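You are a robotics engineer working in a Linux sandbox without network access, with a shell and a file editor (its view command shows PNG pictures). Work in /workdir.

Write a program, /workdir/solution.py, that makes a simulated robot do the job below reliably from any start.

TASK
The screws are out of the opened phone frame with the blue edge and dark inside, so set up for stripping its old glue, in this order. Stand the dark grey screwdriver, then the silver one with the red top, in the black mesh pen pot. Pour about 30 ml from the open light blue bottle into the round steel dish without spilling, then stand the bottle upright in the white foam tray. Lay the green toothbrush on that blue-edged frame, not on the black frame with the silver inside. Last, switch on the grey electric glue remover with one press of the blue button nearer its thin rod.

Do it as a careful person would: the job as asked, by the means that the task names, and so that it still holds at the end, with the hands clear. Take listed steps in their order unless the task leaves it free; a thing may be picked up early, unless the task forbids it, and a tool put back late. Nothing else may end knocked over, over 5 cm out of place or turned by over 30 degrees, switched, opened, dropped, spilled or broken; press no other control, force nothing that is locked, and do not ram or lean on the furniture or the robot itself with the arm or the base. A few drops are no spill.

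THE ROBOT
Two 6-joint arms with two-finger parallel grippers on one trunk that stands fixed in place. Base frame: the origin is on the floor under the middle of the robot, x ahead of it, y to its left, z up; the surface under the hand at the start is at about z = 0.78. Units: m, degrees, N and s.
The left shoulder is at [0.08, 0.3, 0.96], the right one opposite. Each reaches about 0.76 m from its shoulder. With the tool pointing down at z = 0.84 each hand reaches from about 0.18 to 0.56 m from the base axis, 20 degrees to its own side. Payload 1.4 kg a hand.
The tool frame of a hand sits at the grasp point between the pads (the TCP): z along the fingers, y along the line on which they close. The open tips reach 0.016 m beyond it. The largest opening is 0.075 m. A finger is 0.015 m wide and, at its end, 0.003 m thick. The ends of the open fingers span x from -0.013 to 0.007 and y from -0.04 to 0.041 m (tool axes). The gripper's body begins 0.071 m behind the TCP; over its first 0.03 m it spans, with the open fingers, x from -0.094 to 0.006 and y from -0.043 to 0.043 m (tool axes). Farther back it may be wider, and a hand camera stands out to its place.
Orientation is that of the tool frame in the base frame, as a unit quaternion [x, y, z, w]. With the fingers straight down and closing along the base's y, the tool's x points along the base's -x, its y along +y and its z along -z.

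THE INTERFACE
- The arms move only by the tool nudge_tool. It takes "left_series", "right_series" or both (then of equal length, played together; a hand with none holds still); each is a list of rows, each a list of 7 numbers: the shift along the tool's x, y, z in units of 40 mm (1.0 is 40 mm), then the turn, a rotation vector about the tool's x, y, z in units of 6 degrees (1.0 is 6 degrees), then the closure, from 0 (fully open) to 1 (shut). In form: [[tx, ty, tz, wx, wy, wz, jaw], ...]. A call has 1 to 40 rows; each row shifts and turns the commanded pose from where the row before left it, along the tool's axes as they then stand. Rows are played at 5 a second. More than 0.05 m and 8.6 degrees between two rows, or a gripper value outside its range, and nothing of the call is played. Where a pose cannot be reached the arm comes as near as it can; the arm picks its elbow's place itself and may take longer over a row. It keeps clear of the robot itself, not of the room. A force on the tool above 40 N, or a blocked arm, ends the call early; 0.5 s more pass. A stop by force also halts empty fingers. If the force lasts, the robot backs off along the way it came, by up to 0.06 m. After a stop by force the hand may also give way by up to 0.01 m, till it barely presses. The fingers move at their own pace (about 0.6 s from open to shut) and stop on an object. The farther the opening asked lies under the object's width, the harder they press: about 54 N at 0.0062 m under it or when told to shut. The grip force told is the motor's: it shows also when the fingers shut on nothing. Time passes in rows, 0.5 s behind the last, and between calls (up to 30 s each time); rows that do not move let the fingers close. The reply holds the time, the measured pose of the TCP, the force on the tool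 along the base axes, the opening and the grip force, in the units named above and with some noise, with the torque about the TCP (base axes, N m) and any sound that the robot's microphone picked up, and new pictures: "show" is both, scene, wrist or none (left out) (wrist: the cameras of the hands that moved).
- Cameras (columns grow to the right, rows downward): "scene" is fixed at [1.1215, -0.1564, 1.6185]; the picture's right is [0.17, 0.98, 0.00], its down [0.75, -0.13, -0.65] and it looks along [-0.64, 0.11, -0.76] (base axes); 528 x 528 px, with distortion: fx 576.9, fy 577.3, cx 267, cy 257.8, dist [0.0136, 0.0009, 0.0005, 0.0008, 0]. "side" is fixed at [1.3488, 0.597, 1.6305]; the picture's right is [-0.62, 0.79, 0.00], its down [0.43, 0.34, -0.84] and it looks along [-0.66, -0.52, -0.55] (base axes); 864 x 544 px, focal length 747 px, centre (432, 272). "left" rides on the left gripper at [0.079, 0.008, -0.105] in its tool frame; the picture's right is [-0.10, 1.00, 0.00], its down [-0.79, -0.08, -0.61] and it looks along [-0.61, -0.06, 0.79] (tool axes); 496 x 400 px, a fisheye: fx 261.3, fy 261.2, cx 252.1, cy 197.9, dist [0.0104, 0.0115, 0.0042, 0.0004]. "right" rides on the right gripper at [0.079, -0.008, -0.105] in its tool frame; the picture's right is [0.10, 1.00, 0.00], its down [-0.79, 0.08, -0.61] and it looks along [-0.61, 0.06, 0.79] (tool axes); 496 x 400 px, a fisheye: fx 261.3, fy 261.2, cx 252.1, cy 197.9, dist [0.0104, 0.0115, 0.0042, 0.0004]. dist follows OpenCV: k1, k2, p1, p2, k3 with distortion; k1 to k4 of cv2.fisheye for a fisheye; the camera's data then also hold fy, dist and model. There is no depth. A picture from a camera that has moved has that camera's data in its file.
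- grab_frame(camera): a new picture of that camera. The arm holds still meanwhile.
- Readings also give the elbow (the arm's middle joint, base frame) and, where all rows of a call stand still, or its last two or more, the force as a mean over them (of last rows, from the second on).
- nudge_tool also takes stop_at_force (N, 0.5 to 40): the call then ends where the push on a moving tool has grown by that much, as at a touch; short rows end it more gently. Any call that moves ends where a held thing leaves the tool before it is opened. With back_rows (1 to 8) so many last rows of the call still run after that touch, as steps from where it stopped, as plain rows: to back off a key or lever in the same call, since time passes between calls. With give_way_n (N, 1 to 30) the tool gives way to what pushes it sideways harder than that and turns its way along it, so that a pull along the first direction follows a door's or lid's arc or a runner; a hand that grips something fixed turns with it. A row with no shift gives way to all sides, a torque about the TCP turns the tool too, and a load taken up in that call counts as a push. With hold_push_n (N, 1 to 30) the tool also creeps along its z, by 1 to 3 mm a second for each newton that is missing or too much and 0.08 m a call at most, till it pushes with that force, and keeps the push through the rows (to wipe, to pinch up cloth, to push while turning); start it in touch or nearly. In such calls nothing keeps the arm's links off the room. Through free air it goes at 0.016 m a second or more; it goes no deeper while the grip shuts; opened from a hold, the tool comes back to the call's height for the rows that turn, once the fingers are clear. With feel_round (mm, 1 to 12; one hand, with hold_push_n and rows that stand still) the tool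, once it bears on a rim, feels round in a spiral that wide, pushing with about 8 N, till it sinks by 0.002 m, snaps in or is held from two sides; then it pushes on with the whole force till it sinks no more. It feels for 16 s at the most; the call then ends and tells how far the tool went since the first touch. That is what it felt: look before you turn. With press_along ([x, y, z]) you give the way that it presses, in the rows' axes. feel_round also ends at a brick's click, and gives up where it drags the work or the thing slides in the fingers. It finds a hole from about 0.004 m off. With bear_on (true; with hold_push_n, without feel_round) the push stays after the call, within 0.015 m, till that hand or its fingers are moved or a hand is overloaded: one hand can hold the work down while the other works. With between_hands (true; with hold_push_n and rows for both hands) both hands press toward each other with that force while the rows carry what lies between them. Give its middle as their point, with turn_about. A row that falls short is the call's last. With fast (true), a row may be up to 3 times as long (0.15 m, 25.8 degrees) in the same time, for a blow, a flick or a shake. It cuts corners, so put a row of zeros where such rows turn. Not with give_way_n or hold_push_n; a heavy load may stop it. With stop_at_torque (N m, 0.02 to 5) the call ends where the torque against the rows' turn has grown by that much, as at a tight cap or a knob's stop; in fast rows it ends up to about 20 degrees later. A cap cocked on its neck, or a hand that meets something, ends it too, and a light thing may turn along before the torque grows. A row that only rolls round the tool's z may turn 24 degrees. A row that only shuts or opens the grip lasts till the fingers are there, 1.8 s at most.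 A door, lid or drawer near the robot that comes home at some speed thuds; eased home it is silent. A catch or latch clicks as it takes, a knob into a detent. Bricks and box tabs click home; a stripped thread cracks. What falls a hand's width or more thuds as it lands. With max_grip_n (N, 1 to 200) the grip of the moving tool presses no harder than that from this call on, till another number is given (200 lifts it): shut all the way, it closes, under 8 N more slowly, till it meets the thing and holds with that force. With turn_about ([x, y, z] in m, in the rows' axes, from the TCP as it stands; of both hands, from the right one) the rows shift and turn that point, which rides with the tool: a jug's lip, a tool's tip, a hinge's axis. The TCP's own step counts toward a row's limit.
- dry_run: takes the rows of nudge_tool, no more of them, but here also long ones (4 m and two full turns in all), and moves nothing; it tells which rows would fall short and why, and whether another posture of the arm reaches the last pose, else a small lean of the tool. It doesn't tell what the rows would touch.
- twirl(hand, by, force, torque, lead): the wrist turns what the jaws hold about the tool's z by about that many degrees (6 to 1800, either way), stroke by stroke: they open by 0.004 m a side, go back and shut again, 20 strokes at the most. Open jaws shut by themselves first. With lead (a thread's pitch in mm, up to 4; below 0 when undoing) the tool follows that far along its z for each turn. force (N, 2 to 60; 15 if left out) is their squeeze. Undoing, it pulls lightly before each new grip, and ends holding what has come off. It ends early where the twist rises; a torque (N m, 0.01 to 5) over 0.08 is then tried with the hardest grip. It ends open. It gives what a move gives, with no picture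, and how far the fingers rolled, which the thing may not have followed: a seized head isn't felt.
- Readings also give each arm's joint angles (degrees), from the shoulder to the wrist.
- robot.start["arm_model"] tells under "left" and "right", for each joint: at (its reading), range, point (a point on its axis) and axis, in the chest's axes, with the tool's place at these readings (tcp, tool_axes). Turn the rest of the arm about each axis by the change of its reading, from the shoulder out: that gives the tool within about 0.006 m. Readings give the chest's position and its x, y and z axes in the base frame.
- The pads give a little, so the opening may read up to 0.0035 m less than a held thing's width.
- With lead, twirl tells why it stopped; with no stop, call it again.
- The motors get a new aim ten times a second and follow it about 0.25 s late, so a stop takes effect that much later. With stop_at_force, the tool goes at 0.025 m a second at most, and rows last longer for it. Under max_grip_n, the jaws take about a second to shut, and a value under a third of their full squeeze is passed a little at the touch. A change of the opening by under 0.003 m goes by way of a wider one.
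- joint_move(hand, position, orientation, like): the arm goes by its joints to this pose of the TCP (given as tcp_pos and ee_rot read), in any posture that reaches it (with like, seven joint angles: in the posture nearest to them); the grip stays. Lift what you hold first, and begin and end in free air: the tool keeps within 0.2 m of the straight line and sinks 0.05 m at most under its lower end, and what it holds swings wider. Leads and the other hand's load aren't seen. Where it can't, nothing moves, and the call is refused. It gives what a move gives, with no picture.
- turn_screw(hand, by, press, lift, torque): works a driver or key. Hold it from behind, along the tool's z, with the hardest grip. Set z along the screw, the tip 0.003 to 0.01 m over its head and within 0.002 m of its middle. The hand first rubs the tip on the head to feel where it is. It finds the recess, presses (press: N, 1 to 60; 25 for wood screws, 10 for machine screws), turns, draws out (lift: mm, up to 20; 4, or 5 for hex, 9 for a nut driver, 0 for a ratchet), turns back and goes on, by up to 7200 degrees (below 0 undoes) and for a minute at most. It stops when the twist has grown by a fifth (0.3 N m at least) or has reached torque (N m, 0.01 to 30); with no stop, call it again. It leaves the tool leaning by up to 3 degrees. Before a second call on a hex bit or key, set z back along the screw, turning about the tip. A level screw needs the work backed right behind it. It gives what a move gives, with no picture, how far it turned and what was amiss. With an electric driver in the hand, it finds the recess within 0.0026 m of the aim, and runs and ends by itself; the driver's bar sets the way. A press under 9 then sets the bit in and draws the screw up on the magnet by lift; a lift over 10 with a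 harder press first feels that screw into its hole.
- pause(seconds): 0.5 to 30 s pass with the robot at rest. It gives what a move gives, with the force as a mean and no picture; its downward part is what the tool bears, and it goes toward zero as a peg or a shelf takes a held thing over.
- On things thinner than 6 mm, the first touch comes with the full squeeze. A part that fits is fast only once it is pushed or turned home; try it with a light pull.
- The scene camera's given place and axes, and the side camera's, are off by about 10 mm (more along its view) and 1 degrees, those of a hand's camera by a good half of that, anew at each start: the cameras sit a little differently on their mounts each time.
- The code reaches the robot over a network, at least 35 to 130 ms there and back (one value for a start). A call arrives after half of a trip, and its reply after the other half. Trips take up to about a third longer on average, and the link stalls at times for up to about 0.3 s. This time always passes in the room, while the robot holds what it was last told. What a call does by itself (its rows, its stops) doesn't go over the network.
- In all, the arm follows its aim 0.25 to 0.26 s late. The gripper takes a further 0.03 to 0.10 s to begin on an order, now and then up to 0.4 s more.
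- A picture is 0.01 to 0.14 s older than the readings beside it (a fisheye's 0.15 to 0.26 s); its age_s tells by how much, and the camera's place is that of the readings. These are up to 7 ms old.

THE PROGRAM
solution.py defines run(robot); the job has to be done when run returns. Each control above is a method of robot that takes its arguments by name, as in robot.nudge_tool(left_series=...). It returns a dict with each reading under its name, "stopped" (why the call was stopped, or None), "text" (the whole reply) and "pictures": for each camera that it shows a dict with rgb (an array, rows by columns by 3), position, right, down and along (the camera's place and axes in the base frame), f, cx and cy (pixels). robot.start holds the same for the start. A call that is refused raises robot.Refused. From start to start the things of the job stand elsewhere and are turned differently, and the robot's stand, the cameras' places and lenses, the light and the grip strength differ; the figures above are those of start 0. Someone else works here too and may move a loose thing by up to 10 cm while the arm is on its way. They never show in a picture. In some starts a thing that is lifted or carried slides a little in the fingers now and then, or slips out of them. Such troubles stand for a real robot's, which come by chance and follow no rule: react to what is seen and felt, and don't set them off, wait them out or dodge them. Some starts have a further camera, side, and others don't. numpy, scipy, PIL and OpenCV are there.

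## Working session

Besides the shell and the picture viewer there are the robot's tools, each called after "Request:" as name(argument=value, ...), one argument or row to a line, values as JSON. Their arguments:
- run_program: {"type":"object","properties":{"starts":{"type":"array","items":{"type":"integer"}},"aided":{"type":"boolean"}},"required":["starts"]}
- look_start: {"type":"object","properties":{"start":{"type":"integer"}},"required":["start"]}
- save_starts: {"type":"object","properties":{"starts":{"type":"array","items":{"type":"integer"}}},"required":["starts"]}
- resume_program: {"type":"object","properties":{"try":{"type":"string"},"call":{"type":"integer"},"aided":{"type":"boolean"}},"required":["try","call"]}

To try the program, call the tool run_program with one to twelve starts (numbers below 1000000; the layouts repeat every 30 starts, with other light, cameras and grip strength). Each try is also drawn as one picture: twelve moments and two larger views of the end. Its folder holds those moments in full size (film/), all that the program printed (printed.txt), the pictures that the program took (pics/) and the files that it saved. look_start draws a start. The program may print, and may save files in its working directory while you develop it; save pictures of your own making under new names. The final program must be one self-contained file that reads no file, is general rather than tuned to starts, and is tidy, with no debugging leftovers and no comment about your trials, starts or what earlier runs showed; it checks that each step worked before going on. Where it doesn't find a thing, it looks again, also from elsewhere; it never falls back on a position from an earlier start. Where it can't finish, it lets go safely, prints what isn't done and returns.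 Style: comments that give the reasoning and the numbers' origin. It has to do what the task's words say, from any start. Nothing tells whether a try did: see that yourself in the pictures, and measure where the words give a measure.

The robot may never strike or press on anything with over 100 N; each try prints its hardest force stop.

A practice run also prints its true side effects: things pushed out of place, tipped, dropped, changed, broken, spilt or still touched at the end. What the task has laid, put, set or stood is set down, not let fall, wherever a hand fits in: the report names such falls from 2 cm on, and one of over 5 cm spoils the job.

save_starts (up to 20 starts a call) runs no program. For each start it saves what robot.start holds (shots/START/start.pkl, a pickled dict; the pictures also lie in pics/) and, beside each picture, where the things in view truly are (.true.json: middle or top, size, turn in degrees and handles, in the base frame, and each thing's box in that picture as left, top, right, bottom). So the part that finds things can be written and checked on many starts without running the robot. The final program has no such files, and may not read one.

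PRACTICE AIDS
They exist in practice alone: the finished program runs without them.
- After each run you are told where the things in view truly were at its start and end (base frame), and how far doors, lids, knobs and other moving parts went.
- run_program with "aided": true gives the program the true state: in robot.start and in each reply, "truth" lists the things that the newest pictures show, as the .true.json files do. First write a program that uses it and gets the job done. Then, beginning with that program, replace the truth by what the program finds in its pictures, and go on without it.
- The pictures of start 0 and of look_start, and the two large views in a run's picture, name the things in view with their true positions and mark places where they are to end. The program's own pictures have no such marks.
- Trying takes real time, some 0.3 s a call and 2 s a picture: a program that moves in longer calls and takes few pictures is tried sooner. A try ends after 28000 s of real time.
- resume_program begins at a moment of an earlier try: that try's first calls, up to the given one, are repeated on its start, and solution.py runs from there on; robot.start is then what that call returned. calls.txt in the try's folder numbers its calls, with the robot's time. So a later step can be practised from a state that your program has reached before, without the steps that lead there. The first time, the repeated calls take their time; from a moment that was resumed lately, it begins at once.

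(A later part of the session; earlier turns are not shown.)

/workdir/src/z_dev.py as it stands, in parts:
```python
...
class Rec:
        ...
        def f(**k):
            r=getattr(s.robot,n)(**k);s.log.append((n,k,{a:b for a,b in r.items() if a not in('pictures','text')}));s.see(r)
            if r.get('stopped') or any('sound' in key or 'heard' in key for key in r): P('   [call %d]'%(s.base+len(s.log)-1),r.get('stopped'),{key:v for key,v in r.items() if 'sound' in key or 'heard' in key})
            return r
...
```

Request:
run_program(
  starts=[3,4,7,8,10,17,18,20],
  aided=true,
)

```text
start 3: the program ran to its end; ended at 605 s after 329 calls; force stops 0; side effects: none; picture: runs/025_start3/film.png
truly, at the start (base frame, m): grey precision screwdriver middle [0.395, 0.164, 0.787], turned 125.0 degrees; pen pot middle [0.391, 0.036, 0.829], turned -45.0 degrees; silver precision screwdriver middle [0.486, 0.262, 0.786], turned -148.0 degrees; alcohol bottle middle [0.614, -0.279, 0.841], turned 88.0 degrees; steel screw dish middle [0.64, -0.17, 0.792], turned -90.0 degrees; foam screen tray top [0.72, -0.32, 0.784], turned -90.0 degrees; cleaning toothbrush middle [0.528, 0.168, 0.786], turned -56.0 degrees; blue phone frame middle [0.448, -0.13, 0.786], turned -123.0 degrees; glue remover power button middle [0.454, -0.221, 0.807], slid to -0.0 (shut 0.0, open 0.002); glue remover speed button middle [0.413, -0.223, 0.807], slid to -0.0 (shut 0.0, open 0.002); electric glue remover middle [0.421, -0.223, 0.794], turned 3.0 degrees; black phone frame middle [0.433, -0.394, 0.784], turned -90.0 degrees; screen glue tube middle [0.517, 0.316, 0.79], turned -138.0 degrees; peeled screen film middle [0.511, -0.313, 0.78], its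 own corners [[0.436, -0.267, 0.78], [0.428, -0.333, 0.78], [0.588, -0.365, 0.78], [0.591, -0.293, 0.781]], 100% lying open; phone middle [0.445, 0.41, 0.784], turned -82.0 degrees; glue remover rod middle [0.524, -0.217, 0.794], turned to 0.0 degrees (shut 0.0, open 360.0)
truly, at the end (base frame, m): grey precision screwdriver middle [0.394, 0.031, 0.829], turned -74.0 degrees; pen pot middle [0.391, 0.037, 0.829], turned -45.0 degrees; silver precision screwdriver middle [0.391, 0.021, 0.839], turned 173.0 degrees; alcohol bottle middle [0.715, -0.29, 0.845], turned 77.0 degrees; steel screw dish middle [0.64, -0.17, 0.792], turned -90.0 degrees; foam screen tray top [0.72, -0.32, 0.784], turned -90.0 degrees; cleaning toothbrush middle [0.447, -0.128, 0.795], turned -29.0 degrees; blue phone frame middle [0.448, -0.13, 0.786], turned -123.0 degrees; glue remover power button middle [0.454, -0.221, 0.807], slid to -0.0 (shut 0.0, open 0.002); contact cleaner spray button middle [0.446, -0.497, 1.021], slid to -0.0 (shut 0.0, open 0.002); glue remover speed button middle [0.413, -0.223, 0.807], slid to -0.0 (shut 0.0, open 0.002); contact cleaner can middle [0.446, -0.497, 0.896], turned 154.0 degrees; electric glue remover middle [0.421, -0.223, 0.794], turned 3.0 degrees; grey screwdriver swivel top middle [0.385, 0.062, 0.879], turned to -2.5 degrees (shut 0.0, open 360.0); black phone frame middle [0.433, -0.394, 0.784], turned -90.0 degrees; phone middle [0.445, 0.41, 0.784], turned -82.0 degrees
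truly, parts that move: glue remover power button slides from 0 (shut) to 2 (open) mm: -0 at the start, -0 to 1.5 on the way, -0 at the end; glue remover speed button slides from 0 (shut) to 2 (open) mm: -0 at the start, -0 to -0 on the way, -0 at the end; glue remover rod turns from 0 (shut) to 360 (open) degrees: 0 at the start, 0 to 29044.1 on the way, 29044.1 at the end; contact cleaner spray button slides from 0 (shut) to 2 (open) mm: -0 at the start, -0 to -0 on the way, -0 at the end; grey screwdriver swivel top turns from 0 (shut) to 360 (open) degrees: -0 at the start, -2.5 to 2.9 on the way, -2.5 at the end; screen heater dial turns from 0 (shut) to 180 (open) degrees: 0 at the start, 0 to 0 on the way, 0 at the end; silver screwdriver swivel top turns from 0 (shut) to 360 (open) degrees: -0 at the start, -2.8 to -0 on the way, -1.4 at the end; tweezers spring leg turns from 0 (shut) to 3 (open) degrees: -0 at the start, -0 to -0 on the way, -0 at the end
Done: get to know the bench
Done: find the things
Done: stand the dark grey screwdriver in the pen pot
Done: stand the silver screwdriver in the pen pot
The dish holds about 36 ml.
Done: pour 30 ml into the steel dish
Done: stand the bottle in the foam tray
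Done: lay the toothbrush on the blue-edged frame
Done: switch on the glue remover

start 4: the program ran to its end; ended at 591 s after 301 calls; force stops 0; side effects: none; picture: runs/025_start4/film.png
truly, at the start (base frame, m): grey precision screwdriver middle [0.395, 0.164, 0.787], turned 125.0 degrees; pen pot middle [0.493, 0.009, 0.829], turned 177.0 degrees; silver precision screwdriver middle [0.486, 0.262, 0.786], turned -148.0 degrees; alcohol bottle middle [0.624, -0.26, 0.841], turned -180.0 degrees; steel screw dish middle [0.64, -0.17, 0.792], turned -90.0 degrees; foam screen tray top [0.72, -0.32, 0.784], turned -90.0 degrees; cleaning toothbrush middle [0.528, 0.168, 0.786], turned -56.0 degrees; blue phone frame middle [0.448, -0.13, 0.786], turned -123.0 degrees; glue remover power button middle [0.454, -0.221, 0.807], slid to -0.0 (shut 0.0, open 0.002); glue remover speed button middle [0.413, -0.223, 0.807], slid to -0.0 (shut 0.0, open 0.002); electric glue remover middle [0.421, -0.223, 0.794], turned 3.0 degrees; black phone frame middle [0.433, -0.394, 0.784], turned -90.0 degrees; screen glue tube middle [0.517, 0.316, 0.79], turned -138.0 degrees; peeled screen film middle [0.511, -0.313, 0.78], its own corners [[0.436, -0.267, 0.78], [0.428, -0.333, 0.78], [0.588, -0.365, 0.78], [0.591, -0.293, 0.781]], 100% lying open; phone middle [0.445, 0.41, 0.784], turned -82.0 degrees; silver screwdriver swivel top middle [0.544, 0.297, 0.789], turned to -0.0 degrees (shut 0.0, open 360.0)
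truly, at the end (base frame, m): grey precision screwdriver middle [0.494, 0.01, 0.831], turned -179.0 degrees; pen pot middle [0.493, 0.009, 0.829], turned 177.0 degrees; silver precision screwdriver middle [0.495, -0.003, 0.838], turned 178.0 degrees; alcohol bottle middle [0.73, -0.293, 0.845], turned 172.0 degrees; steel screw dish middle [0.64, -0.17, 0.792], turned -90.0 degrees; foam screen tray top [0.72, -0.32, 0.784], turned -90.0 degrees; cleaning toothbrush middle [0.452, -0.134, 0.795], turned -38.0 degrees; blue phone frame middle [0.448, -0.13, 0.786], turned -123.0 degrees; glue remover power button middle [0.454, -0.221, 0.807], slid to -0.0 (shut 0.0, open 0.002); contact cleaner spray button middle [0.446, -0.497, 1.021], slid to -0.0 (shut 0.0, open 0.002); glue remover speed button middle [0.413, -0.223, 0.807], slid to -0.0 (shut 0.0, open 0.002); contact cleaner can middle [0.446, -0.497, 0.896], turned 154.0 degrees; electric glue remover middle [0.421, -0.222, 0.794], turned 3.0 degrees; black phone frame middle [0.433, -0.394, 0.784], turned -90.0 degrees; phone middle [0.445, 0.41, 0.784], turned -82.0 degrees; screen glue tube middle [0.515, 0.318, 0.79], turned -139.0 degrees
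truly, parts that move: glue remover power button slides from 0 (shut) to 2 (open) mm: -0 at the start, -0 to 1.5 on the way, -0 at the end; glue remover speed button slides from 0 (shut) to 2 (open) mm: -0 at the start, -0 to -0 on the way, -0 at the end; silver screwdriver swivel top turns from 0 (shut) to 360 (open) degrees: -0 at the start, -0 to 1.4 on the way, 1.4 at the end; glue remover rod turns from 0 (shut) to 360 (open) degrees: 0 at the start, 0 to 28672.7 on the way, 28672.7 at the end; contact cleaner spray button slides from 0 (shut) to 2 (open) mm: -0 at the start, -0 to -0 on the way, -0 at the end; grey screwdriver swivel top turns from 0 (shut) to 360 (open) degrees: -0 at the start, -0.6 to 2 on the way, 2 at the end; screen heater dial turns from 0 (shut) to 180 (open) degrees: 0 at the start, 0 to 0 on the way, 0 at the end; screen heater switch turns from -9 (shut) to 9 (open) degrees: -9 at the start, -9 to -9 on the way, -9 at the end
Done: get to know the bench
Done: find the things
Done: stand the dark grey screwdriver in the pen pot
Done: stand the silver screwdriver in the pen pot
The dish holds about 30 ml.
Done: pour 30 ml into the steel dish
Done: stand the bottle in the foam tray
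Done: lay the toothbrush on the blue-edged frame
Done: switch on the glue remover

start 7: the program ran to its end; ended at 725 s after 398 calls; force stops 0; side effects: none; picture: runs/025_start7/film.png
truly, at the start (base frame, m): grey precision screwdriver middle [0.395, 0.164, 0.787], turned 125.0 degrees; pen pot middle [0.384, 0.047, 0.829], turned 98.0 degrees; silver precision screwdriver middle [0.486, 0.262, 0.786], turned -148.0 degrees; alcohol bottle middle [0.631, -0.287, 0.841], turned -166.0 degrees; steel screw dish middle [0.64, -0.17, 0.792], turned -90.0 degrees; foam screen tray top [0.72, -0.32, 0.784], turned -90.0 degrees; cleaning toothbrush middle [0.528, 0.168, 0.786], turned -56.0 degrees; blue phone frame middle [0.448, -0.13, 0.786], turned -123.0 degrees; glue remover power button middle [0.454, -0.221, 0.807], slid to -0.0 (shut 0.0, open 0.002); glue remover speed button middle [0.413, -0.223, 0.807], slid to -0.0 (shut 0.0, open 0.002); electric glue remover middle [0.421, -0.223, 0.794], turned 3.0 degrees; black phone frame middle [0.433, -0.394, 0.784], turned -90.0 degrees; screen glue tube middle [0.517, 0.316, 0.79], turned -138.0 degrees; peeled screen film middle [0.511, -0.313, 0.78], its own corners [[0.436, -0.267, 0.78], [0.428, -0.333, 0.78], [0.588, -0.365, 0.78], [0.591, -0.293, 0.781]], 100% lying open; phone middle [0.445, 0.41, 0.784], turned -82.0 degrees; glue remover rod middle [0.524, -0.217, 0.794], turned to 0.0 degrees (shut 0.0, open 360.0)
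truly, at the end (base frame, m): grey precision screwdriver middle [0.379, 0.048, 0.829], turned -180.0 degrees; pen pot middle [0.385, 0.047, 0.829], turned 98.0 degrees; silver precision screwdriver middle [0.39, 0.065, 0.84], turned 171.0 degrees; alcohol bottle middle [0.72, -0.307, 0.845], turned -167.0 degrees; steel screw dish middle [0.64, -0.17, 0.792], turned -90.0 degrees; foam screen tray top [0.72, -0.32, 0.784], turned -90.0 degrees; cleaning toothbrush middle [0.45, -0.132, 0.795], turned -31.0 degrees; blue phone frame middle [0.448, -0.13, 0.786], turned -123.0 degrees; glue remover power button middle [0.454, -0.221, 0.807], slid to -0.0 (shut 0.0, open 0.002); contact cleaner spray button middle [0.446, -0.497, 1.021], slid to -0.0 (shut 0.0, open 0.002); glue remover speed button middle [0.413, -0.223, 0.807], slid to -0.0 (shut 0.0, open 0.002); contact cleaner can middle [0.446, -0.497, 0.896], turned 154.0 degrees; electric glue remover middle [0.421, -0.222, 0.794], turned 3.0 degrees; silver screwdriver swivel top middle [0.424, 0.06, 0.899], turned to -2.5 degrees (shut 0.0, open 360.0); grey screwdriver swivel top middle [0.411, 0.048, 0.879], turned to -7.4 degrees (shut 0.0, open 360.0); black phone frame middle [0.433, -0.394, 0.784], turned -90.0 degrees
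truly, parts that move: glue remover power button slides from 0 (shut) to 2 (open) mm: -0 at the start, -0 to 1.5 on the way, -0 at the end; glue remover speed button slides from 0 (shut) to 2 (open) mm: -0 at the start, -0 to -0 on the way, -0 at the end; glue remover rod turns from 0 (shut) to 360 (open) degrees: 0 at the start, 0 to 27780 on the way, 27780 at the end; contact cleaner spray button slides from 0 (shut) to 2 (open) mm: -0 at the start, -0 to -0 on the way, -0 at the end; grey screwdriver swivel top turns from 0 (shut) to 360 (open) degrees: -0 at the start, -8.6 to -0 on the way, -7.4 at the end; screen heater dial turns from 0 (shut) to 180 (open) degrees: 0 at the start, 0 to 0 on the way, 0 at the end; screen heater switch turns from -9 (shut) to 9 (open) degrees: -9 at the start, -9 to -9 on the way, -9 at the end; silver screwdriver swivel top turns from 0 (shut) to 360 (open) degrees: -0 at the start, -2.8 to -0 on the way, -2.5 at the end
Done: get to know the bench
Done: find the things
Could not stand the dark grey screwdriver in the pen pot: the left arm did not finish its move (stopped in row 1 (left hand): the held thing left the tool; the commanded pose is now the measured one).
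Done: stand the dark grey screwdriver in the pen pot
Done: stand the silver screwdriver in the pen pot
The dish holds about 34 ml.
Done: pour 30 ml into the steel dish
Done: stand the bottle in the foam tray
Done: lay the toothbrush on the blue-edged frame
Done: switch on the glue remover

start 8: the program ran to its end; ended at 557 s after 303 calls; force stops 0; side effects: none; picture: runs/025_start8/film.png
truly, at the start (base frame, m): grey precision screwdriver middle [0.395, 0.164, 0.787], turned 125.0 degrees; pen pot middle [0.466, 0.009, 0.829], turned 8.0 degrees; silver precision screwdriver middle [0.486, 0.262, 0.786], turned -148.0 degrees; alcohol bottle middle [0.614, -0.291, 0.841], turned 3.0 degrees; steel screw dish middle [0.64, -0.17, 0.792], turned -90.0 degrees; foam screen tray top [0.72, -0.32, 0.784], turned -90.0 degrees; cleaning toothbrush middle [0.528, 0.168, 0.786], turned -56.0 degrees; blue phone frame middle [0.448, -0.13, 0.786], turned -123.0 degrees; glue remover power button middle [0.454, -0.221, 0.807], slid to -0.0 (shut 0.0, open 0.002); glue remover speed button middle [0.413, -0.223, 0.807], slid to -0.0 (shut 0.0, open 0.002); electric glue remover middle [0.421, -0.223, 0.794], turned 3.0 degrees; black phone frame middle [0.433, -0.394, 0.784], turned -90.0 degrees; screen glue tube middle [0.517, 0.316, 0.79], turned -138.0 degrees; phone middle [0.445, 0.41, 0.784], turned -82.0 degrees; peeled screen film middle [0.511, -0.313, 0.78], its own corners [[0.436, -0.267, 0.78], [0.428, -0.333, 0.78], [0.588, -0.365, 0.78], [0.591, -0.293, 0.781]], 100% lying open; silver screwdriver swivel top middle [0.544, 0.297, 0.789], turned to -0.0 degrees (shut 0.0, open 360.0)
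truly, at the end (base frame, m): grey precision screwdriver middle [0.46, 0.007, 0.829], turned 178.0 degrees; pen pot middle [0.466, 0.009, 0.829], turned 8.0 degrees; silver precision screwdriver middle [0.471, 0.024, 0.839], turned 169.0 degrees; alcohol bottle middle [0.722, -0.296, 0.845], turned 12.0 degrees; steel screw dish middle [0.64, -0.17, 0.792], turned -90.0 degrees; foam screen tray top [0.72, -0.32, 0.784], turned -90.0 degrees; cleaning toothbrush middle [0.451, -0.133, 0.795], turned -29.0 degrees; blue phone frame middle [0.448, -0.13, 0.786], turned -123.0 degrees; glue remover power button middle [0.454, -0.221, 0.807], slid to -0.0 (shut 0.0, open 0.002); contact cleaner spray button middle [0.446, -0.497, 1.021], slid to -0.0 (shut 0.0, open 0.002); contact cleaner can middle [0.446, -0.497, 0.896], turned 154.0 degrees; glue remover speed button middle [0.413, -0.223, 0.807], slid to -0.0 (shut 0.0, open 0.002); electric glue remover middle [0.421, -0.222, 0.794], turned 3.0 degrees; black phone frame middle [0.433, -0.394, 0.784], turned -90.0 degrees; phone middle [0.445, 0.41, 0.784], turned -82.0 degrees; screen glue tube middle [0.514, 0.319, 0.79], turned -140.0 degrees
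truly, parts that move: glue remover power button slides from 0 (shut) to 2 (open) mm: -0 at the start, -0 to 1.5 on the way, -0 at the end; glue remover speed button slides from 0 (shut) to 2 (open) mm: -0 at the start, -0 to -0 on the way, -0 at the end; silver screwdriver swivel top turns from 0 (shut) to 360 (open) degrees: -0 at the start, -0 to 2.6 on the way, 2.6 at the end; glue remover rod turns from 0 (shut) to 360 (open) degrees: 0 at the start, 0 to 28055 on the way, 28055 at the end; contact cleaner spray button slides from 0 (shut) to 2 (open) mm: -0 at the start, -0 to -0 on the way, -0 at the end; grey screwdriver swivel top turns from 0 (shut) to 360 (open) degrees: -0 at the start, -4 to 1.4 on the way, -4 at the end; screen heater dial turns from 0 (shut) to 180 (open) degrees: 0 at the start, 0 to 0 on the way, 0 at the end; screen heater switch turns from -9 (shut) to 9 (open) degrees: -9 at the start, -9 to -9 on the way, -9 at the end
Done: get to know the bench
Done: find the things
Done: stand the dark grey screwdriver in the pen pot
Done: stand the silver screwdriver in the pen pot
The dish holds about 32 ml.
Done: pour 30 ml into the steel dish
Done: stand the bottle in the foam tray
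Done: lay the toothbrush on the blue-edged frame
Done: switch on the glue remover

start 10: the program ran to its end; ended at 543 s after 293 calls; force stops 0; side effects: none; picture: runs/025_start10/film.png
truly, at the start (base frame, m): grey precision screwdriver middle [0.395, 0.214, 0.787], turned 125.0 degrees; pen pot middle [0.464, 0.07, 0.829], turned 83.0 degrees; silver precision screwdriver middle [0.486, 0.312, 0.786], turned -148.0 degrees; alcohol bottle middle [0.602, -0.368, 0.841], turned -2.0 degrees; steel screw dish middle [0.64, -0.12, 0.792], turned -90.0 degrees; foam screen tray top [0.72, -0.27, 0.784], turned -90.0 degrees; cleaning toothbrush middle [0.528, 0.218, 0.786], turned -56.0 degrees; blue phone frame middle [0.448, -0.08, 0.786], turned -123.0 degrees; glue remover power button middle [0.454, -0.171, 0.807], slid to -0.0 (shut 0.0, open 0.002); black phone frame middle [0.433, -0.344, 0.784], turned -90.0 degrees; glue remover speed button middle [0.413, -0.173, 0.807], slid to -0.0 (shut 0.0, open 0.002); contact cleaner can middle [0.446, -0.447, 0.896], turned 154.0 degrees; electric glue remover middle [0.421, -0.173, 0.794], turned 3.0 degrees; peeled screen film middle [0.511, -0.263, 0.78], its own corners [[0.436, -0.217, 0.78], [0.428, -0.283, 0.78], [0.588, -0.315, 0.78], [0.591, -0.243, 0.781]], 100% lying open; grey screwdriver swivel top middle [0.429, 0.165, 0.789], turned to -0.0 degrees (shut 0.0, open 360.0); screen glue tube middle [0.517, 0.366, 0.79], turned -138.0 degrees
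truly, at the end (base frame, m): grey precision screwdriver middle [0.466, 0.075, 0.829], turned 112.0 degrees; pen pot middle [0.468, 0.068, 0.829], turned 81.0 degrees; silver precision screwdriver middle [0.455, 0.06, 0.838], turned 116.0 degrees; alcohol bottle middle [0.724, -0.242, 0.845], turned 16.0 degrees; steel screw dish middle [0.64, -0.12, 0.792], turned -90.0 degrees; foam screen tray top [0.72, -0.27, 0.784], turned -90.0 degrees; cleaning toothbrush middle [0.451, -0.084, 0.795], turned -28.0 degrees; blue phone frame middle [0.448, -0.08, 0.786], turned -123.0 degrees; glue remover power button middle [0.454, -0.171, 0.807], slid to -0.0 (shut 0.0, open 0.002); contact cleaner spray button middle [0.446, -0.447, 1.021], slid to -0.0 (shut 0.0, open 0.002); contact cleaner can middle [0.446, -0.447, 0.896], turned 154.0 degrees; glue remover speed button middle [0.413, -0.173, 0.807], slid to -0.0 (shut 0.0, open 0.002); black phone frame middle [0.433, -0.344, 0.784], turned -90.0 degrees; electric glue remover middle [0.421, -0.172, 0.794], turned 3.0 degrees; silver screwdriver swivel top middle [0.471, 0.027, 0.896], turned to -4.6 degrees (shut 0.0, open 360.0); grey screwdriver swivel top middle [0.479, 0.045, 0.879], turned to 6.0 degrees (shut 0.0, open 360.0)
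truly, parts that move: glue remover power button slides from 0 (shut) to 2 (open) mm: -0 at the start, -0 to 1.3 on the way, -0 at the end; glue remover speed button slides from 0 (shut) to 2 (open) mm: -0 at the start, -0 to -0 on the way, -0 at the end; grey screwdriver swivel top turns from 0 (shut) to 360 (open) degrees: -0 at the start, -0 to 6 on the way, 6 at the end; glue remover rod turns from 0 (shut) to 360 (open) degrees: 0 at the start, 0 to 26366.1 on the way, 26366.1 at the end; contact cleaner spray button slides from 0 (shut) to 2 (open) mm: -0 at the start, -0 to -0 on the way, -0 at the end; tweezers spring leg turns from 0 (shut) to 3 (open) degrees: -0 at the start, -0 to -0 on the way, -0 at the end; screen heater dial turns from 0 (shut) to 180 (open) degrees: 0 at the start, 0 to 0 on the way, 0 at the end; silver screwdriver swivel top turns from 0 (shut) to 360 (open) degrees: -0 at the start, -5.2 to -0 on the way, -4.6 at the end
Done: get to know the bench
Done: find the things
Done: stand the dark grey screwdriver in the pen pot
Done: stand the silver screwdriver in the pen pot
The dish holds about 28 ml.
Done: pour 30 ml into the steel dish
Done: stand the bottle in the foam tray
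Done: lay the toothbrush on the blue-edged frame
Done: switch on the glue remover

start 17: the program ran to its end; ended at 606 s after 328 calls; force stops 0; side effects: none; picture: runs/025_start17/film.png
truly, at the start (base frame, m): grey precision screwdriver middle [0.345, 0.264, 0.787], turned 125.0 degrees; pen pot middle [0.389, 0.121, 0.829], turned 73.0 degrees; silver precision screwdriver middle [0.436, 0.362, 0.786], turned -148.0 degrees; alcohol bottle middle [0.574, -0.158, 0.841], turned -38.0 degrees; steel screw dish middle [0.59, -0.07, 0.792], turned -90.0 degrees; foam screen tray top [0.67, -0.22, 0.784], turned -90.0 degrees; cleaning toothbrush middle [0.478, 0.268, 0.786], turned -56.0 degrees; blue phone frame middle [0.398, -0.03, 0.786], turned -123.0 degrees; glue remover power button middle [0.404, -0.121, 0.807], slid to -0.0 (shut 0.0, open 0.002); alcohol bottle cap middle [0.53, -0.27, 0.788], turned -90.0 degrees; grey screwdriver swivel top middle [0.379, 0.215, 0.789], turned to -0.0 degrees (shut 0.0, open 360.0); peeled screen film middle [0.461, -0.213, 0.78], its own corners [[0.386, -0.167, 0.78], [0.378, -0.233, 0.78], [0.538, -0.265, 0.78], [0.541, -0.193, 0.781]], 100% lying open; opening pick middle [0.593, -0.269, 0.78], turned 60.0 degrees; contact cleaner can middle [0.396, -0.397, 0.896], turned 154.0 degrees; opening pick middle [0.602, -0.309, 0.78], turned -70.0 degrees; black phone frame middle [0.383, -0.294, 0.784], turned -90.0 degrees
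truly, at the end (base frame, m): grey precision screwdriver middle [0.388, 0.116, 0.832], turned 106.0 degrees; pen pot middle [0.389, 0.12, 0.829], turned 72.0 degrees; silver precision screwdriver middle [0.382, 0.128, 0.837], turned 32.0 degrees; alcohol bottle middle [0.667, -0.192, 0.845], turned -49.0 degrees; steel screw dish middle [0.59, -0.07, 0.792], turned -90.0 degrees; foam screen tray top [0.67, -0.22, 0.784], turned -90.0 degrees; cleaning toothbrush middle [0.396, -0.032, 0.795], turned -29.0 degrees; blue phone frame middle [0.398, -0.03, 0.786], turned -123.0 degrees; glue remover power button middle [0.404, -0.121, 0.807], slid to -0.0 (shut 0.0, open 0.002); contact cleaner spray button middle [0.396, -0.397, 1.021], slid to -0.0 (shut 0.0, open 0.002); contact cleaner can middle [0.396, -0.397, 0.896], turned 154.0 degrees; silver screwdriver swivel top middle [0.349, 0.108, 0.894], turned to -2.1 degrees (shut 0.0, open 360.0); grey screwdriver swivel top middle [0.396, 0.091, 0.886], turned to -15.9 degrees (shut 0.0, open 360.0); black phone frame middle [0.383, -0.294, 0.784], turned -90.0 degrees; glue remover speed button middle [0.363, -0.123, 0.807], slid to -0.0 (shut 0.0, open 0.002); electric glue remover middle [0.371, -0.122, 0.794], turned 3.0 degrees
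truly, parts that move: glue remover power button slides from 0 (shut) to 2 (open) mm: -0 at the start, -0 to 1.5 on the way, -0 at the end; grey screwdriver swivel top turns from 0 (shut) to 360 (open) degrees: -0 at the start, -15.9 to -0 on the way, -15.9 at the end; contact cleaner spray button slides from 0 (shut) to 2 (open) mm: -0 at the start, -0 to -0 on the way, -0 at the end; glue remover speed button slides from 0 (shut) to 2 (open) mm: -0 at the start, -0 to -0 on the way, -0 at the end; glue remover rod turns from 0 (shut) to 360 (open) degrees: 0 at the start, 0 to 26141.1 on the way, 26141.1 at the end; tweezers spring leg turns from 0 (shut) to 3 (open) degrees: -0 at the start, -0 to -0 on the way, -0 at the end; screen heater dial turns from 0 (shut) to 180 (open) degrees: 0 at the start, 0 to 0 on the way, 0 at the end; silver screwdriver swivel top turns from 0 (shut) to 360 (open) degrees: -0 at the start, -2.5 to -0 on the way, -2.1 at the end
Done: get to know the bench
Done: find the things
Done: stand the dark grey screwdriver in the pen pot
Done: stand the silver screwdriver in the pen pot
The dish holds about 28 ml.
Done: pour 30 ml into the steel dish
Done: stand the bottle in the foam tray
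Done: lay the toothbrush on the blue-edged frame
Done: switch on the glue remover

start 18: the program ran to its end; ended at 551 s after 289 calls; force stops 0; side effects: none; picture: runs/025_start18/film.png
truly, at the start (base frame, m): grey precision screwdriver middle [0.395, 0.214, 0.787], turned 125.0 degrees; pen pot middle [0.474, 0.057, 0.829], turned 0.0 degrees; silver precision screwdriver middle [0.486, 0.312, 0.786], turned -148.0 degrees; alcohol bottle middle [0.616, -0.224, 0.841], turned -178.0 degrees; steel screw dish middle [0.64, -0.12, 0.792], turned -90.0 degrees; foam screen tray top [0.72, -0.27, 0.784], turned -90.0 degrees; cleaning toothbrush middle [0.528, 0.218, 0.786], turned -56.0 degrees; blue phone frame middle [0.448, -0.08, 0.786], turned -123.0 degrees; glue remover power button middle [0.454, -0.171, 0.807], slid to -0.0 (shut 0.0, open 0.002); black phone frame middle [0.433, -0.344, 0.784], turned -90.0 degrees; glue remover speed button middle [0.413, -0.173, 0.807], slid to -0.0 (shut 0.0, open 0.002); contact cleaner can middle [0.446, -0.447, 0.896], turned 154.0 degrees; electric glue remover middle [0.421, -0.173, 0.794], turned 3.0 degrees; peeled screen film middle [0.511, -0.263, 0.78], its own corners [[0.436, -0.217, 0.78], [0.428, -0.283, 0.78], [0.588, -0.315, 0.78], [0.591, -0.243, 0.781]], 100% lying open; grey screwdriver swivel top middle [0.429, 0.165, 0.789], turned to -0.0 degrees (shut 0.0, open 360.0); screen glue tube middle [0.517, 0.366, 0.79], turned -138.0 degrees
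truly, at the end (base frame, m): grey precision screwdriver middle [0.472, 0.064, 0.829], turned 128.0 degrees; pen pot middle [0.474, 0.057, 0.829], turned 0.0 degrees; silver precision screwdriver middle [0.465, 0.04, 0.84], turned 145.0 degrees; alcohol bottle middle [0.716, -0.243, 0.845], turned 135.0 degrees; steel screw dish middle [0.64, -0.12, 0.792], turned -90.0 degrees; foam screen tray top [0.72, -0.27, 0.784], turned -90.0 degrees; cleaning toothbrush middle [0.446, -0.083, 0.795], turned -28.0 degrees; blue phone frame middle [0.448, -0.08, 0.786], turned -123.0 degrees; glue remover power button middle [0.454, -0.171, 0.807], slid to -0.0 (shut 0.0, open 0.002); contact cleaner spray button middle [0.446, -0.447, 1.021], slid to -0.0 (shut 0.0, open 0.002); contact cleaner can middle [0.446, -0.447, 0.896], turned 154.0 degrees; glue remover speed button middle [0.413, -0.173, 0.807], slid to -0.0 (shut 0.0, open 0.002); black phone frame middle [0.433, -0.344, 0.784], turned -90.0 degrees; electric glue remover middle [0.421, -0.172, 0.794], turned 3.0 degrees; phone middle [0.445, 0.46, 0.784], turned -82.0 degrees; peeled screen film middle [0.511, -0.263, 0.78], its own corners [[0.437, -0.217, 0.78], [0.428, -0.282, 0.78], [0.588, -0.315, 0.78], [0.591, -0.243, 0.781]], 100% lying open
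truly, parts that move: glue remover power button slides from 0 (shut) to 2 (open) mm: -0 at the start, -0 to 1.5 on the way, -0 at the end; glue remover speed button slides from 0 (shut) to 2 (open) mm: -0 at the start, -0 to -0 on the way, -0 at the end; grey screwdriver swivel top turns from 0 (shut) to 360 (open) degrees: -0 at the start, -0 to 6.2 on the way, 6.2 at the end; glue remover rod turns from 0 (shut) to 360 (open) degrees: 0 at the start, 0 to 28726.3 on the way, 28726.3 at the end; contact cleaner spray button slides from 0 (shut) to 2 (open) mm: -0 at the start, -0 to -0 on the way, -0 at the end; tweezers spring leg turns from 0 (shut) to 3 (open) degrees: -0 at the start, -0 to -0 on the way, -0 at the end; silver screwdriver swivel top turns from 0 (shut) to 360 (open) degrees: -0 at the start, -1.1 to -0 on the way, -1.1 at the end; screen heater dial turns from 0 (shut) to 180 (open) degrees: 0 at the start, 0 to 0 on the way, 0 at the end
Done: get to know the bench
Done: find the things
Done: stand the dark grey screwdriver in the pen pot
Done: stand the silver screwdriver in the pen pot
The dish holds about 29 ml.
Done: pour 30 ml into the steel dish
Done: stand the bottle in the foam tray
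Done: lay the toothbrush on the blue-edged frame
Done: switch on the glue remover

start 20: the program ran to its end; ended at 738 s after 373 calls; force stops 0; side effects: none; picture: runs/025_start20/film.png
truly, at the start (base frame, m): grey precision screwdriver middle [0.395, 0.214, 0.787], turned 125.0 degrees; pen pot middle [0.4, 0.084, 0.829], turned -160.0 degrees; silver precision screwdriver middle [0.486, 0.312, 0.786], turned -148.0 degrees; alcohol bottle middle [0.631, -0.271, 0.841], turned 60.0 degrees; steel screw dish middle [0.64, -0.12, 0.792], turned -90.0 degrees; foam screen tray top [0.72, -0.27, 0.784], turned -90.0 degrees; cleaning toothbrush middle [0.528, 0.218, 0.786], turned -56.0 degrees; blue phone frame middle [0.448, -0.08, 0.786], turned -123.0 degrees; glue remover power button middle [0.454, -0.171, 0.807], slid to -0.0 (shut 0.0, open 0.002); black phone frame middle [0.433, -0.344, 0.784], turned -90.0 degrees; contact cleaner can middle [0.446, -0.447, 0.896], turned 154.0 degrees; glue remover speed button middle [0.413, -0.173, 0.807], slid to -0.0 (shut 0.0, open 0.002); peeled screen film middle [0.511, -0.263, 0.78], its own corners [[0.436, -0.217, 0.78], [0.428, -0.283, 0.78], [0.588, -0.315, 0.78], [0.591, -0.243, 0.781]], 100% lying open; electric glue remover middle [0.421, -0.173, 0.794], turned 3.0 degrees; screen glue tube middle [0.517, 0.366, 0.79], turned -138.0 degrees; grey screwdriver swivel top middle [0.429, 0.165, 0.789], turned to -0.0 degrees (shut 0.0, open 360.0)
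truly, at the end (base frame, m): grey precision screwdriver middle [0.397, 0.089, 0.829], turned 116.0 degrees; pen pot middle [0.4, 0.083, 0.829], turned -160.0 degrees; silver precision screwdriver middle [0.388, 0.074, 0.839], turned 119.0 degrees; alcohol bottle middle [0.737, -0.249, 0.845], turned 85.0 degrees; steel screw dish middle [0.64, -0.12, 0.792], turned -90.0 degrees; foam screen tray top [0.72, -0.27, 0.784], turned -90.0 degrees; cleaning toothbrush middle [0.446, -0.08, 0.795], turned -28.0 degrees; blue phone frame middle [0.448, -0.08, 0.786], turned -123.0 degrees; glue remover power button middle [0.454, -0.171, 0.807], slid to -0.0 (shut 0.0, open 0.002); contact cleaner spray button middle [0.446, -0.447, 1.021], slid to -0.0 (shut 0.0, open 0.002); contact cleaner can middle [0.446, -0.447, 0.896], turned 154.0 degrees; silver screwdriver swivel top middle [0.405, 0.042, 0.897], turned to -0.7 degrees (shut 0.0, open 360.0); grey screwdriver swivel top middle [0.412, 0.06, 0.879], turned to -9.1 degrees (shut 0.0, open 360.0); glue remover speed button middle [0.413, -0.173, 0.807], slid to -0.0 (shut 0.0, open 0.002); black phone frame middle [0.433, -0.344, 0.784], turned -90.0 degrees; electric glue remover middle [0.421, -0.172, 0.794], turned 3.0 degrees
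truly, parts that move: glue remover power button slides from 0 (shut) to 2 (open) mm: -0 at the start, -0 to 1 on the way, -0 at the end; glue remover speed button slides from 0 (shut) to 2 (open) mm: -0 at the start, -0 to -0 on the way, -0 at the end; grey screwdriver swivel top turns from 0 (shut) to 360 (open) degrees: -0 at the start, -13.7 to 3.6 on the way, -9.1 at the end; contact cleaner spray button slides from 0 (shut) to 2 (open) mm: -0 at the start, -0 to -0 on the way, -0 at the end; screen heater dial turns from 0 (shut) to 180 (open) degrees: 0 at the start, 0 to 0 on the way, 0 at the end; silver screwdriver swivel top turns from 0 (shut) to 360 (open) degrees: -0 at the start, -0.7 to -0 on the way, -0.7 at the end; glue remover rod turns from 0 (shut) to 360 (open) degrees: 0 at the start, 0 to 25619.8 on the way, 25619.8 at the end; tweezers spring leg turns from 0 (shut) to 3 (open) degrees: -0 at the start, -0 to -0 on the way, -0 at the end
Done: get to know the bench
Done: find the things
Could not stand the dark grey screwdriver in the pen pot: the dark grey screwdriver is no longer where it was.
Could not stand the dark grey screwdriver in the pen pot: the left arm did not finish its move (stopped in row 1 (left hand): the held thing left the tool; the commanded pose is now the measured one).
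Done: stand the dark grey screwdriver in the pen pot
Done: stand the silver screwdriver in the pen pot
The dish holds about 28 ml.
Done: pour 30 ml into the steel dish
Done: stand the bottle in the foam tray
Done: lay the toothbrush on the blue-edged frame
Done: switch on the glue remover
```

```bash
cd /workdir; sort -n mem.txt | tail -1
for s in 3 4 7 8 10 17 18 20; do echo "== $s $(tail -1 runs/025_start$s/out.txt) $(grep -v '^ *\[' runs/025_start$s/out.txt | tail -2 | head -1 | awk '{print $2,$3}')"; python3 - runs/025_start$s/out.txt <<'E'
import sys,re
last=None;o=[]
for l in open(sys.argv[1]):
    m=re.search(r'held\] (\d+) err (.*) tilt (\S+) (\S+) w',l)
    if m: last=m
    m=re.search(r' tipped (\S+) \S+ (\S+) (\[.*\])',l)
    if m: o.append('tip %.1f(true %s)'%(float(m[2]),last[3]))
    m=re.search(r' gauge \S+ (\S+) (\S+)',l)
    if m: o.append('-> %.1f/%.2f |'%(float(m[1]),float(m[2])))
print(' '.join(o))
E
grep "display\|SETBACK\|truth\]" runs/025_start$s/out.txt | cut -c1-130 | tr '\n' ';' | sed 's/  */ /g'; echo; done
```

```text
2929
== 3 == end rss 411 123 1354
-> 0.0/1.00 | tip 80.0(true 82) -> 0.0/1.00 | tip 86.3(true 87) -> 5.7/0.97 | tip 91.2(true 93) -> 35.7/0.98 |
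 [truth] silver precision screwdriver [0.486, 0.262, 0.786] -> [0.488, 0.257, 0.786] -149.0 18 call 143; [truth] cleaning toothbrush [0.528, 0.168, 0.786] -> [0.523, 0.161, 0.786] -57.0 5 call 282; 306 119 1304 display 64.9518; 326 123 1354 display 131.3899;
== 4 == end rss 408 117 1390
-> 0.0/1.00 | tip 80.2(true 79) -> 0.0/1.00 | tip 86.1(true 85) -> 2.9/1.00 | tip 91.5(true 88) -> 21.6/0.99 | tip 93.9(true 91) -> 30.0/0.97 |
 277 113 1338 display 90.9324; 298 117 1390 display 149.1918;
== 7 == end rss 437 151 1567
-> 0.0/1.00 | tip 79.6(true 80) -> 0.0/1.00 | tip 85.6(true 85) -> 0.7/1.00 | tip 91.2(true 91) -> 33.8/0.99 |
 62 52 314 SETBACK the left arm did not finish its move (stopped in row 1 (left hand): the held thing left the tool; the comma; [truth] silver precision screwdriver [0.486, 0.262, 0.786] -> [0.488, 0.258, 0.786] -148.0 14 call 197; [truth] cleaning toothbrush [0.528, 0.168, 0.786] -> [0.524, 0.163, 0.786] -54.0 0 call 352; 376 147 1524 display 81.3483; 395 151 1567 display 151.5573;
== 8 == end rss 403 119 1352
-> 0.0/1.00 | tip 80.4(true 80) -> 4.9/1.00 | tip 85.3(true 85) -> 8.2/1.00 | tip 89.4(true 89) -> 24.3/0.99 | tip 90.8(true 91) -> 31.9/0.98 |
 [truth] screen glue tube [0.517, 0.316, 0.79] -> [0.514, 0.319, 0.79] -140.0 0 call 93; [truth] cleaning toothbrush [0.528, 0.168, 0.786] -> [0.525, 0.165, 0.786] -54.0 2 call 254; 279 115 1297 display 96.2952; 300 119 1352 display 163.0416;
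== 10 == end rss 409 110 1207
-> 0.0/1.00 | tip 79.8(true 80) -> 1.1/1.00 | tip 85.8(true 86) -> 10.4/0.99 | tip 89.9(true 90) -> 27.6/0.99 |
 [truth] pen pot [0.464, 0.07, 0.829] -> [0.468, 0.069, 0.829] 81.0 0 call 58; [truth] cleaning toothbrush [0.528, 0.218, 0.786] -> [0.524, 0.215, 0.786] -54.0 1 call 243; 266 106 1151 display 88.0656; 290 110 1207 display 146.8558;
== 17 == end rss 411 111 1357
-> 0.0/1.00 | tip 80.3(true 81) -> 0.0/1.00 | tip 86.3(true 88) -> 15.7/0.97 | tip 89.4(true 90) -> 26.7/0.99 | tip 90.0(true 90) -> 28.1/0.99 |
 [truth] cleaning toothbrush [0.478, 0.268, 0.786] -> [0.475, 0.265, 0.786] -54.0 1 call 280; 306 107 1308 display 87.5039; 326 111 1357 display 148.0639;
== 18 == end rss 408 122 1277
-> 0.0/1.00 | tip 80.0(true 80) -> 2.2/1.00 | tip 85.4(true 86) -> 10.4/1.00 | tip 89.1(true 90) -> 29.0/0.99 |
 [truth] cleaning toothbrush [0.528, 0.218, 0.786] -> [0.525, 0.215, 0.786] -54.0 2 call 243; 266 118 1214 display 77.5720; 286 122 1277 display 127.0272;
== 20 == end rss 409 155 1561
-> 0.0/1.00 | tip 80.0(true 78) -> 0.0/1.00 | tip 85.7(true 84) -> 0.0/1.00 | tip 91.5(true 90) -> 28.1/0.98 |
 [truth] grey precision screwdriver [0.395, 0.214, 0.787] -> [0.42, 0.198, 0.787] 118.0 101 call 50; [truth] grey precision screwdriver [0.42, 0.198, 0.787] -> [0.444, 0.18, 0.787] 110.0 105 call 51; 53 55 319 SETBACK the dark grey screwdriver is no longer where it was; 90 73 434 SETBACK the left arm did not finish its move (stopped in row 1 (left hand): the held thing left the tool; the comma; [truth] grey precision screwdriver [0.434, 0.174, 0.787] -> [0.43, 0.173, 0.787] 108.0 150 call 112; [truth] grey precision screwdriver [0.4, 0.08, 0.832] -> [0.397, 0.089, 0.829] 116.0 115 call 192; [truth] cleaning toothbrush [0.528, 0.218, 0.786] -> [0.525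, 0.215, 0.786] -54.0 1 call 322; 350 151 1515 display 65.4345; 370 155 1561 display 119.9793;
```

```bash
cd /workdir && ls && wc -l src/*.py && cat build.sh
```

```text
__pycache__
ana.py
ana2.py
boxfit.py
build.sh
crop.py
dishcrop.py
ed.py
geo.py
grip.py
gt.pkl
kin.py
mem.txt
mock.py
o0.txt
o1.txt
off.py
p.out
pics
probe.npz
rp.py
runs
sfm.py
sheet.py
shots
solution.py
src
src_old
start0
t_all.py
t_bcol.py
t_bot.py
t_bv.py
t_cal.py
t_chk.py
t_chk2.py
t_close.py
t_col.py
t_dbg.py
t_det.py
t_dish.py
t_false.py
t_gauge.py
t_gt.py
t_hand.py
t_kin.py
t_lev.py
t_lev2.py
t_lev3.py
t_mem.py
t_ortho.py
t_ov.py
t_peek.py
t_plan.py
t_probe.py
t_probe2.py
t_prof.py
t_rect.py
t_sum.py
t_sur.py
t_tie.py
t_tip.py
t_tone.py
t_top.py
t_turn.py
t_why.py
tab.py
tab2.py
view
   201 src/a_geometry.py
   355 src/b_survey.py
   347 src/c_motion.py
   269 src/d_sight.py
    53 src/e_gauge.py
   137 src/f_cell.py
   157 src/g_ways.py
   300 src/h_hands.py
   247 src/i_job.py
    81 src/z_dev.py
     1 src/z_full.py
    14 src/z_p15.py
     7 src/z_res.py
  2169 total
#!/bin/bash
cd /workdir
if [ -n "$1" ]; then cat src/[a-y]_*.py src/z_dev.py src/$1.py > solution.py; else cat src/[a-y]_*.py | grep -v '#D$' > solution.py; fi
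python3 -m py_compile solution.py
```

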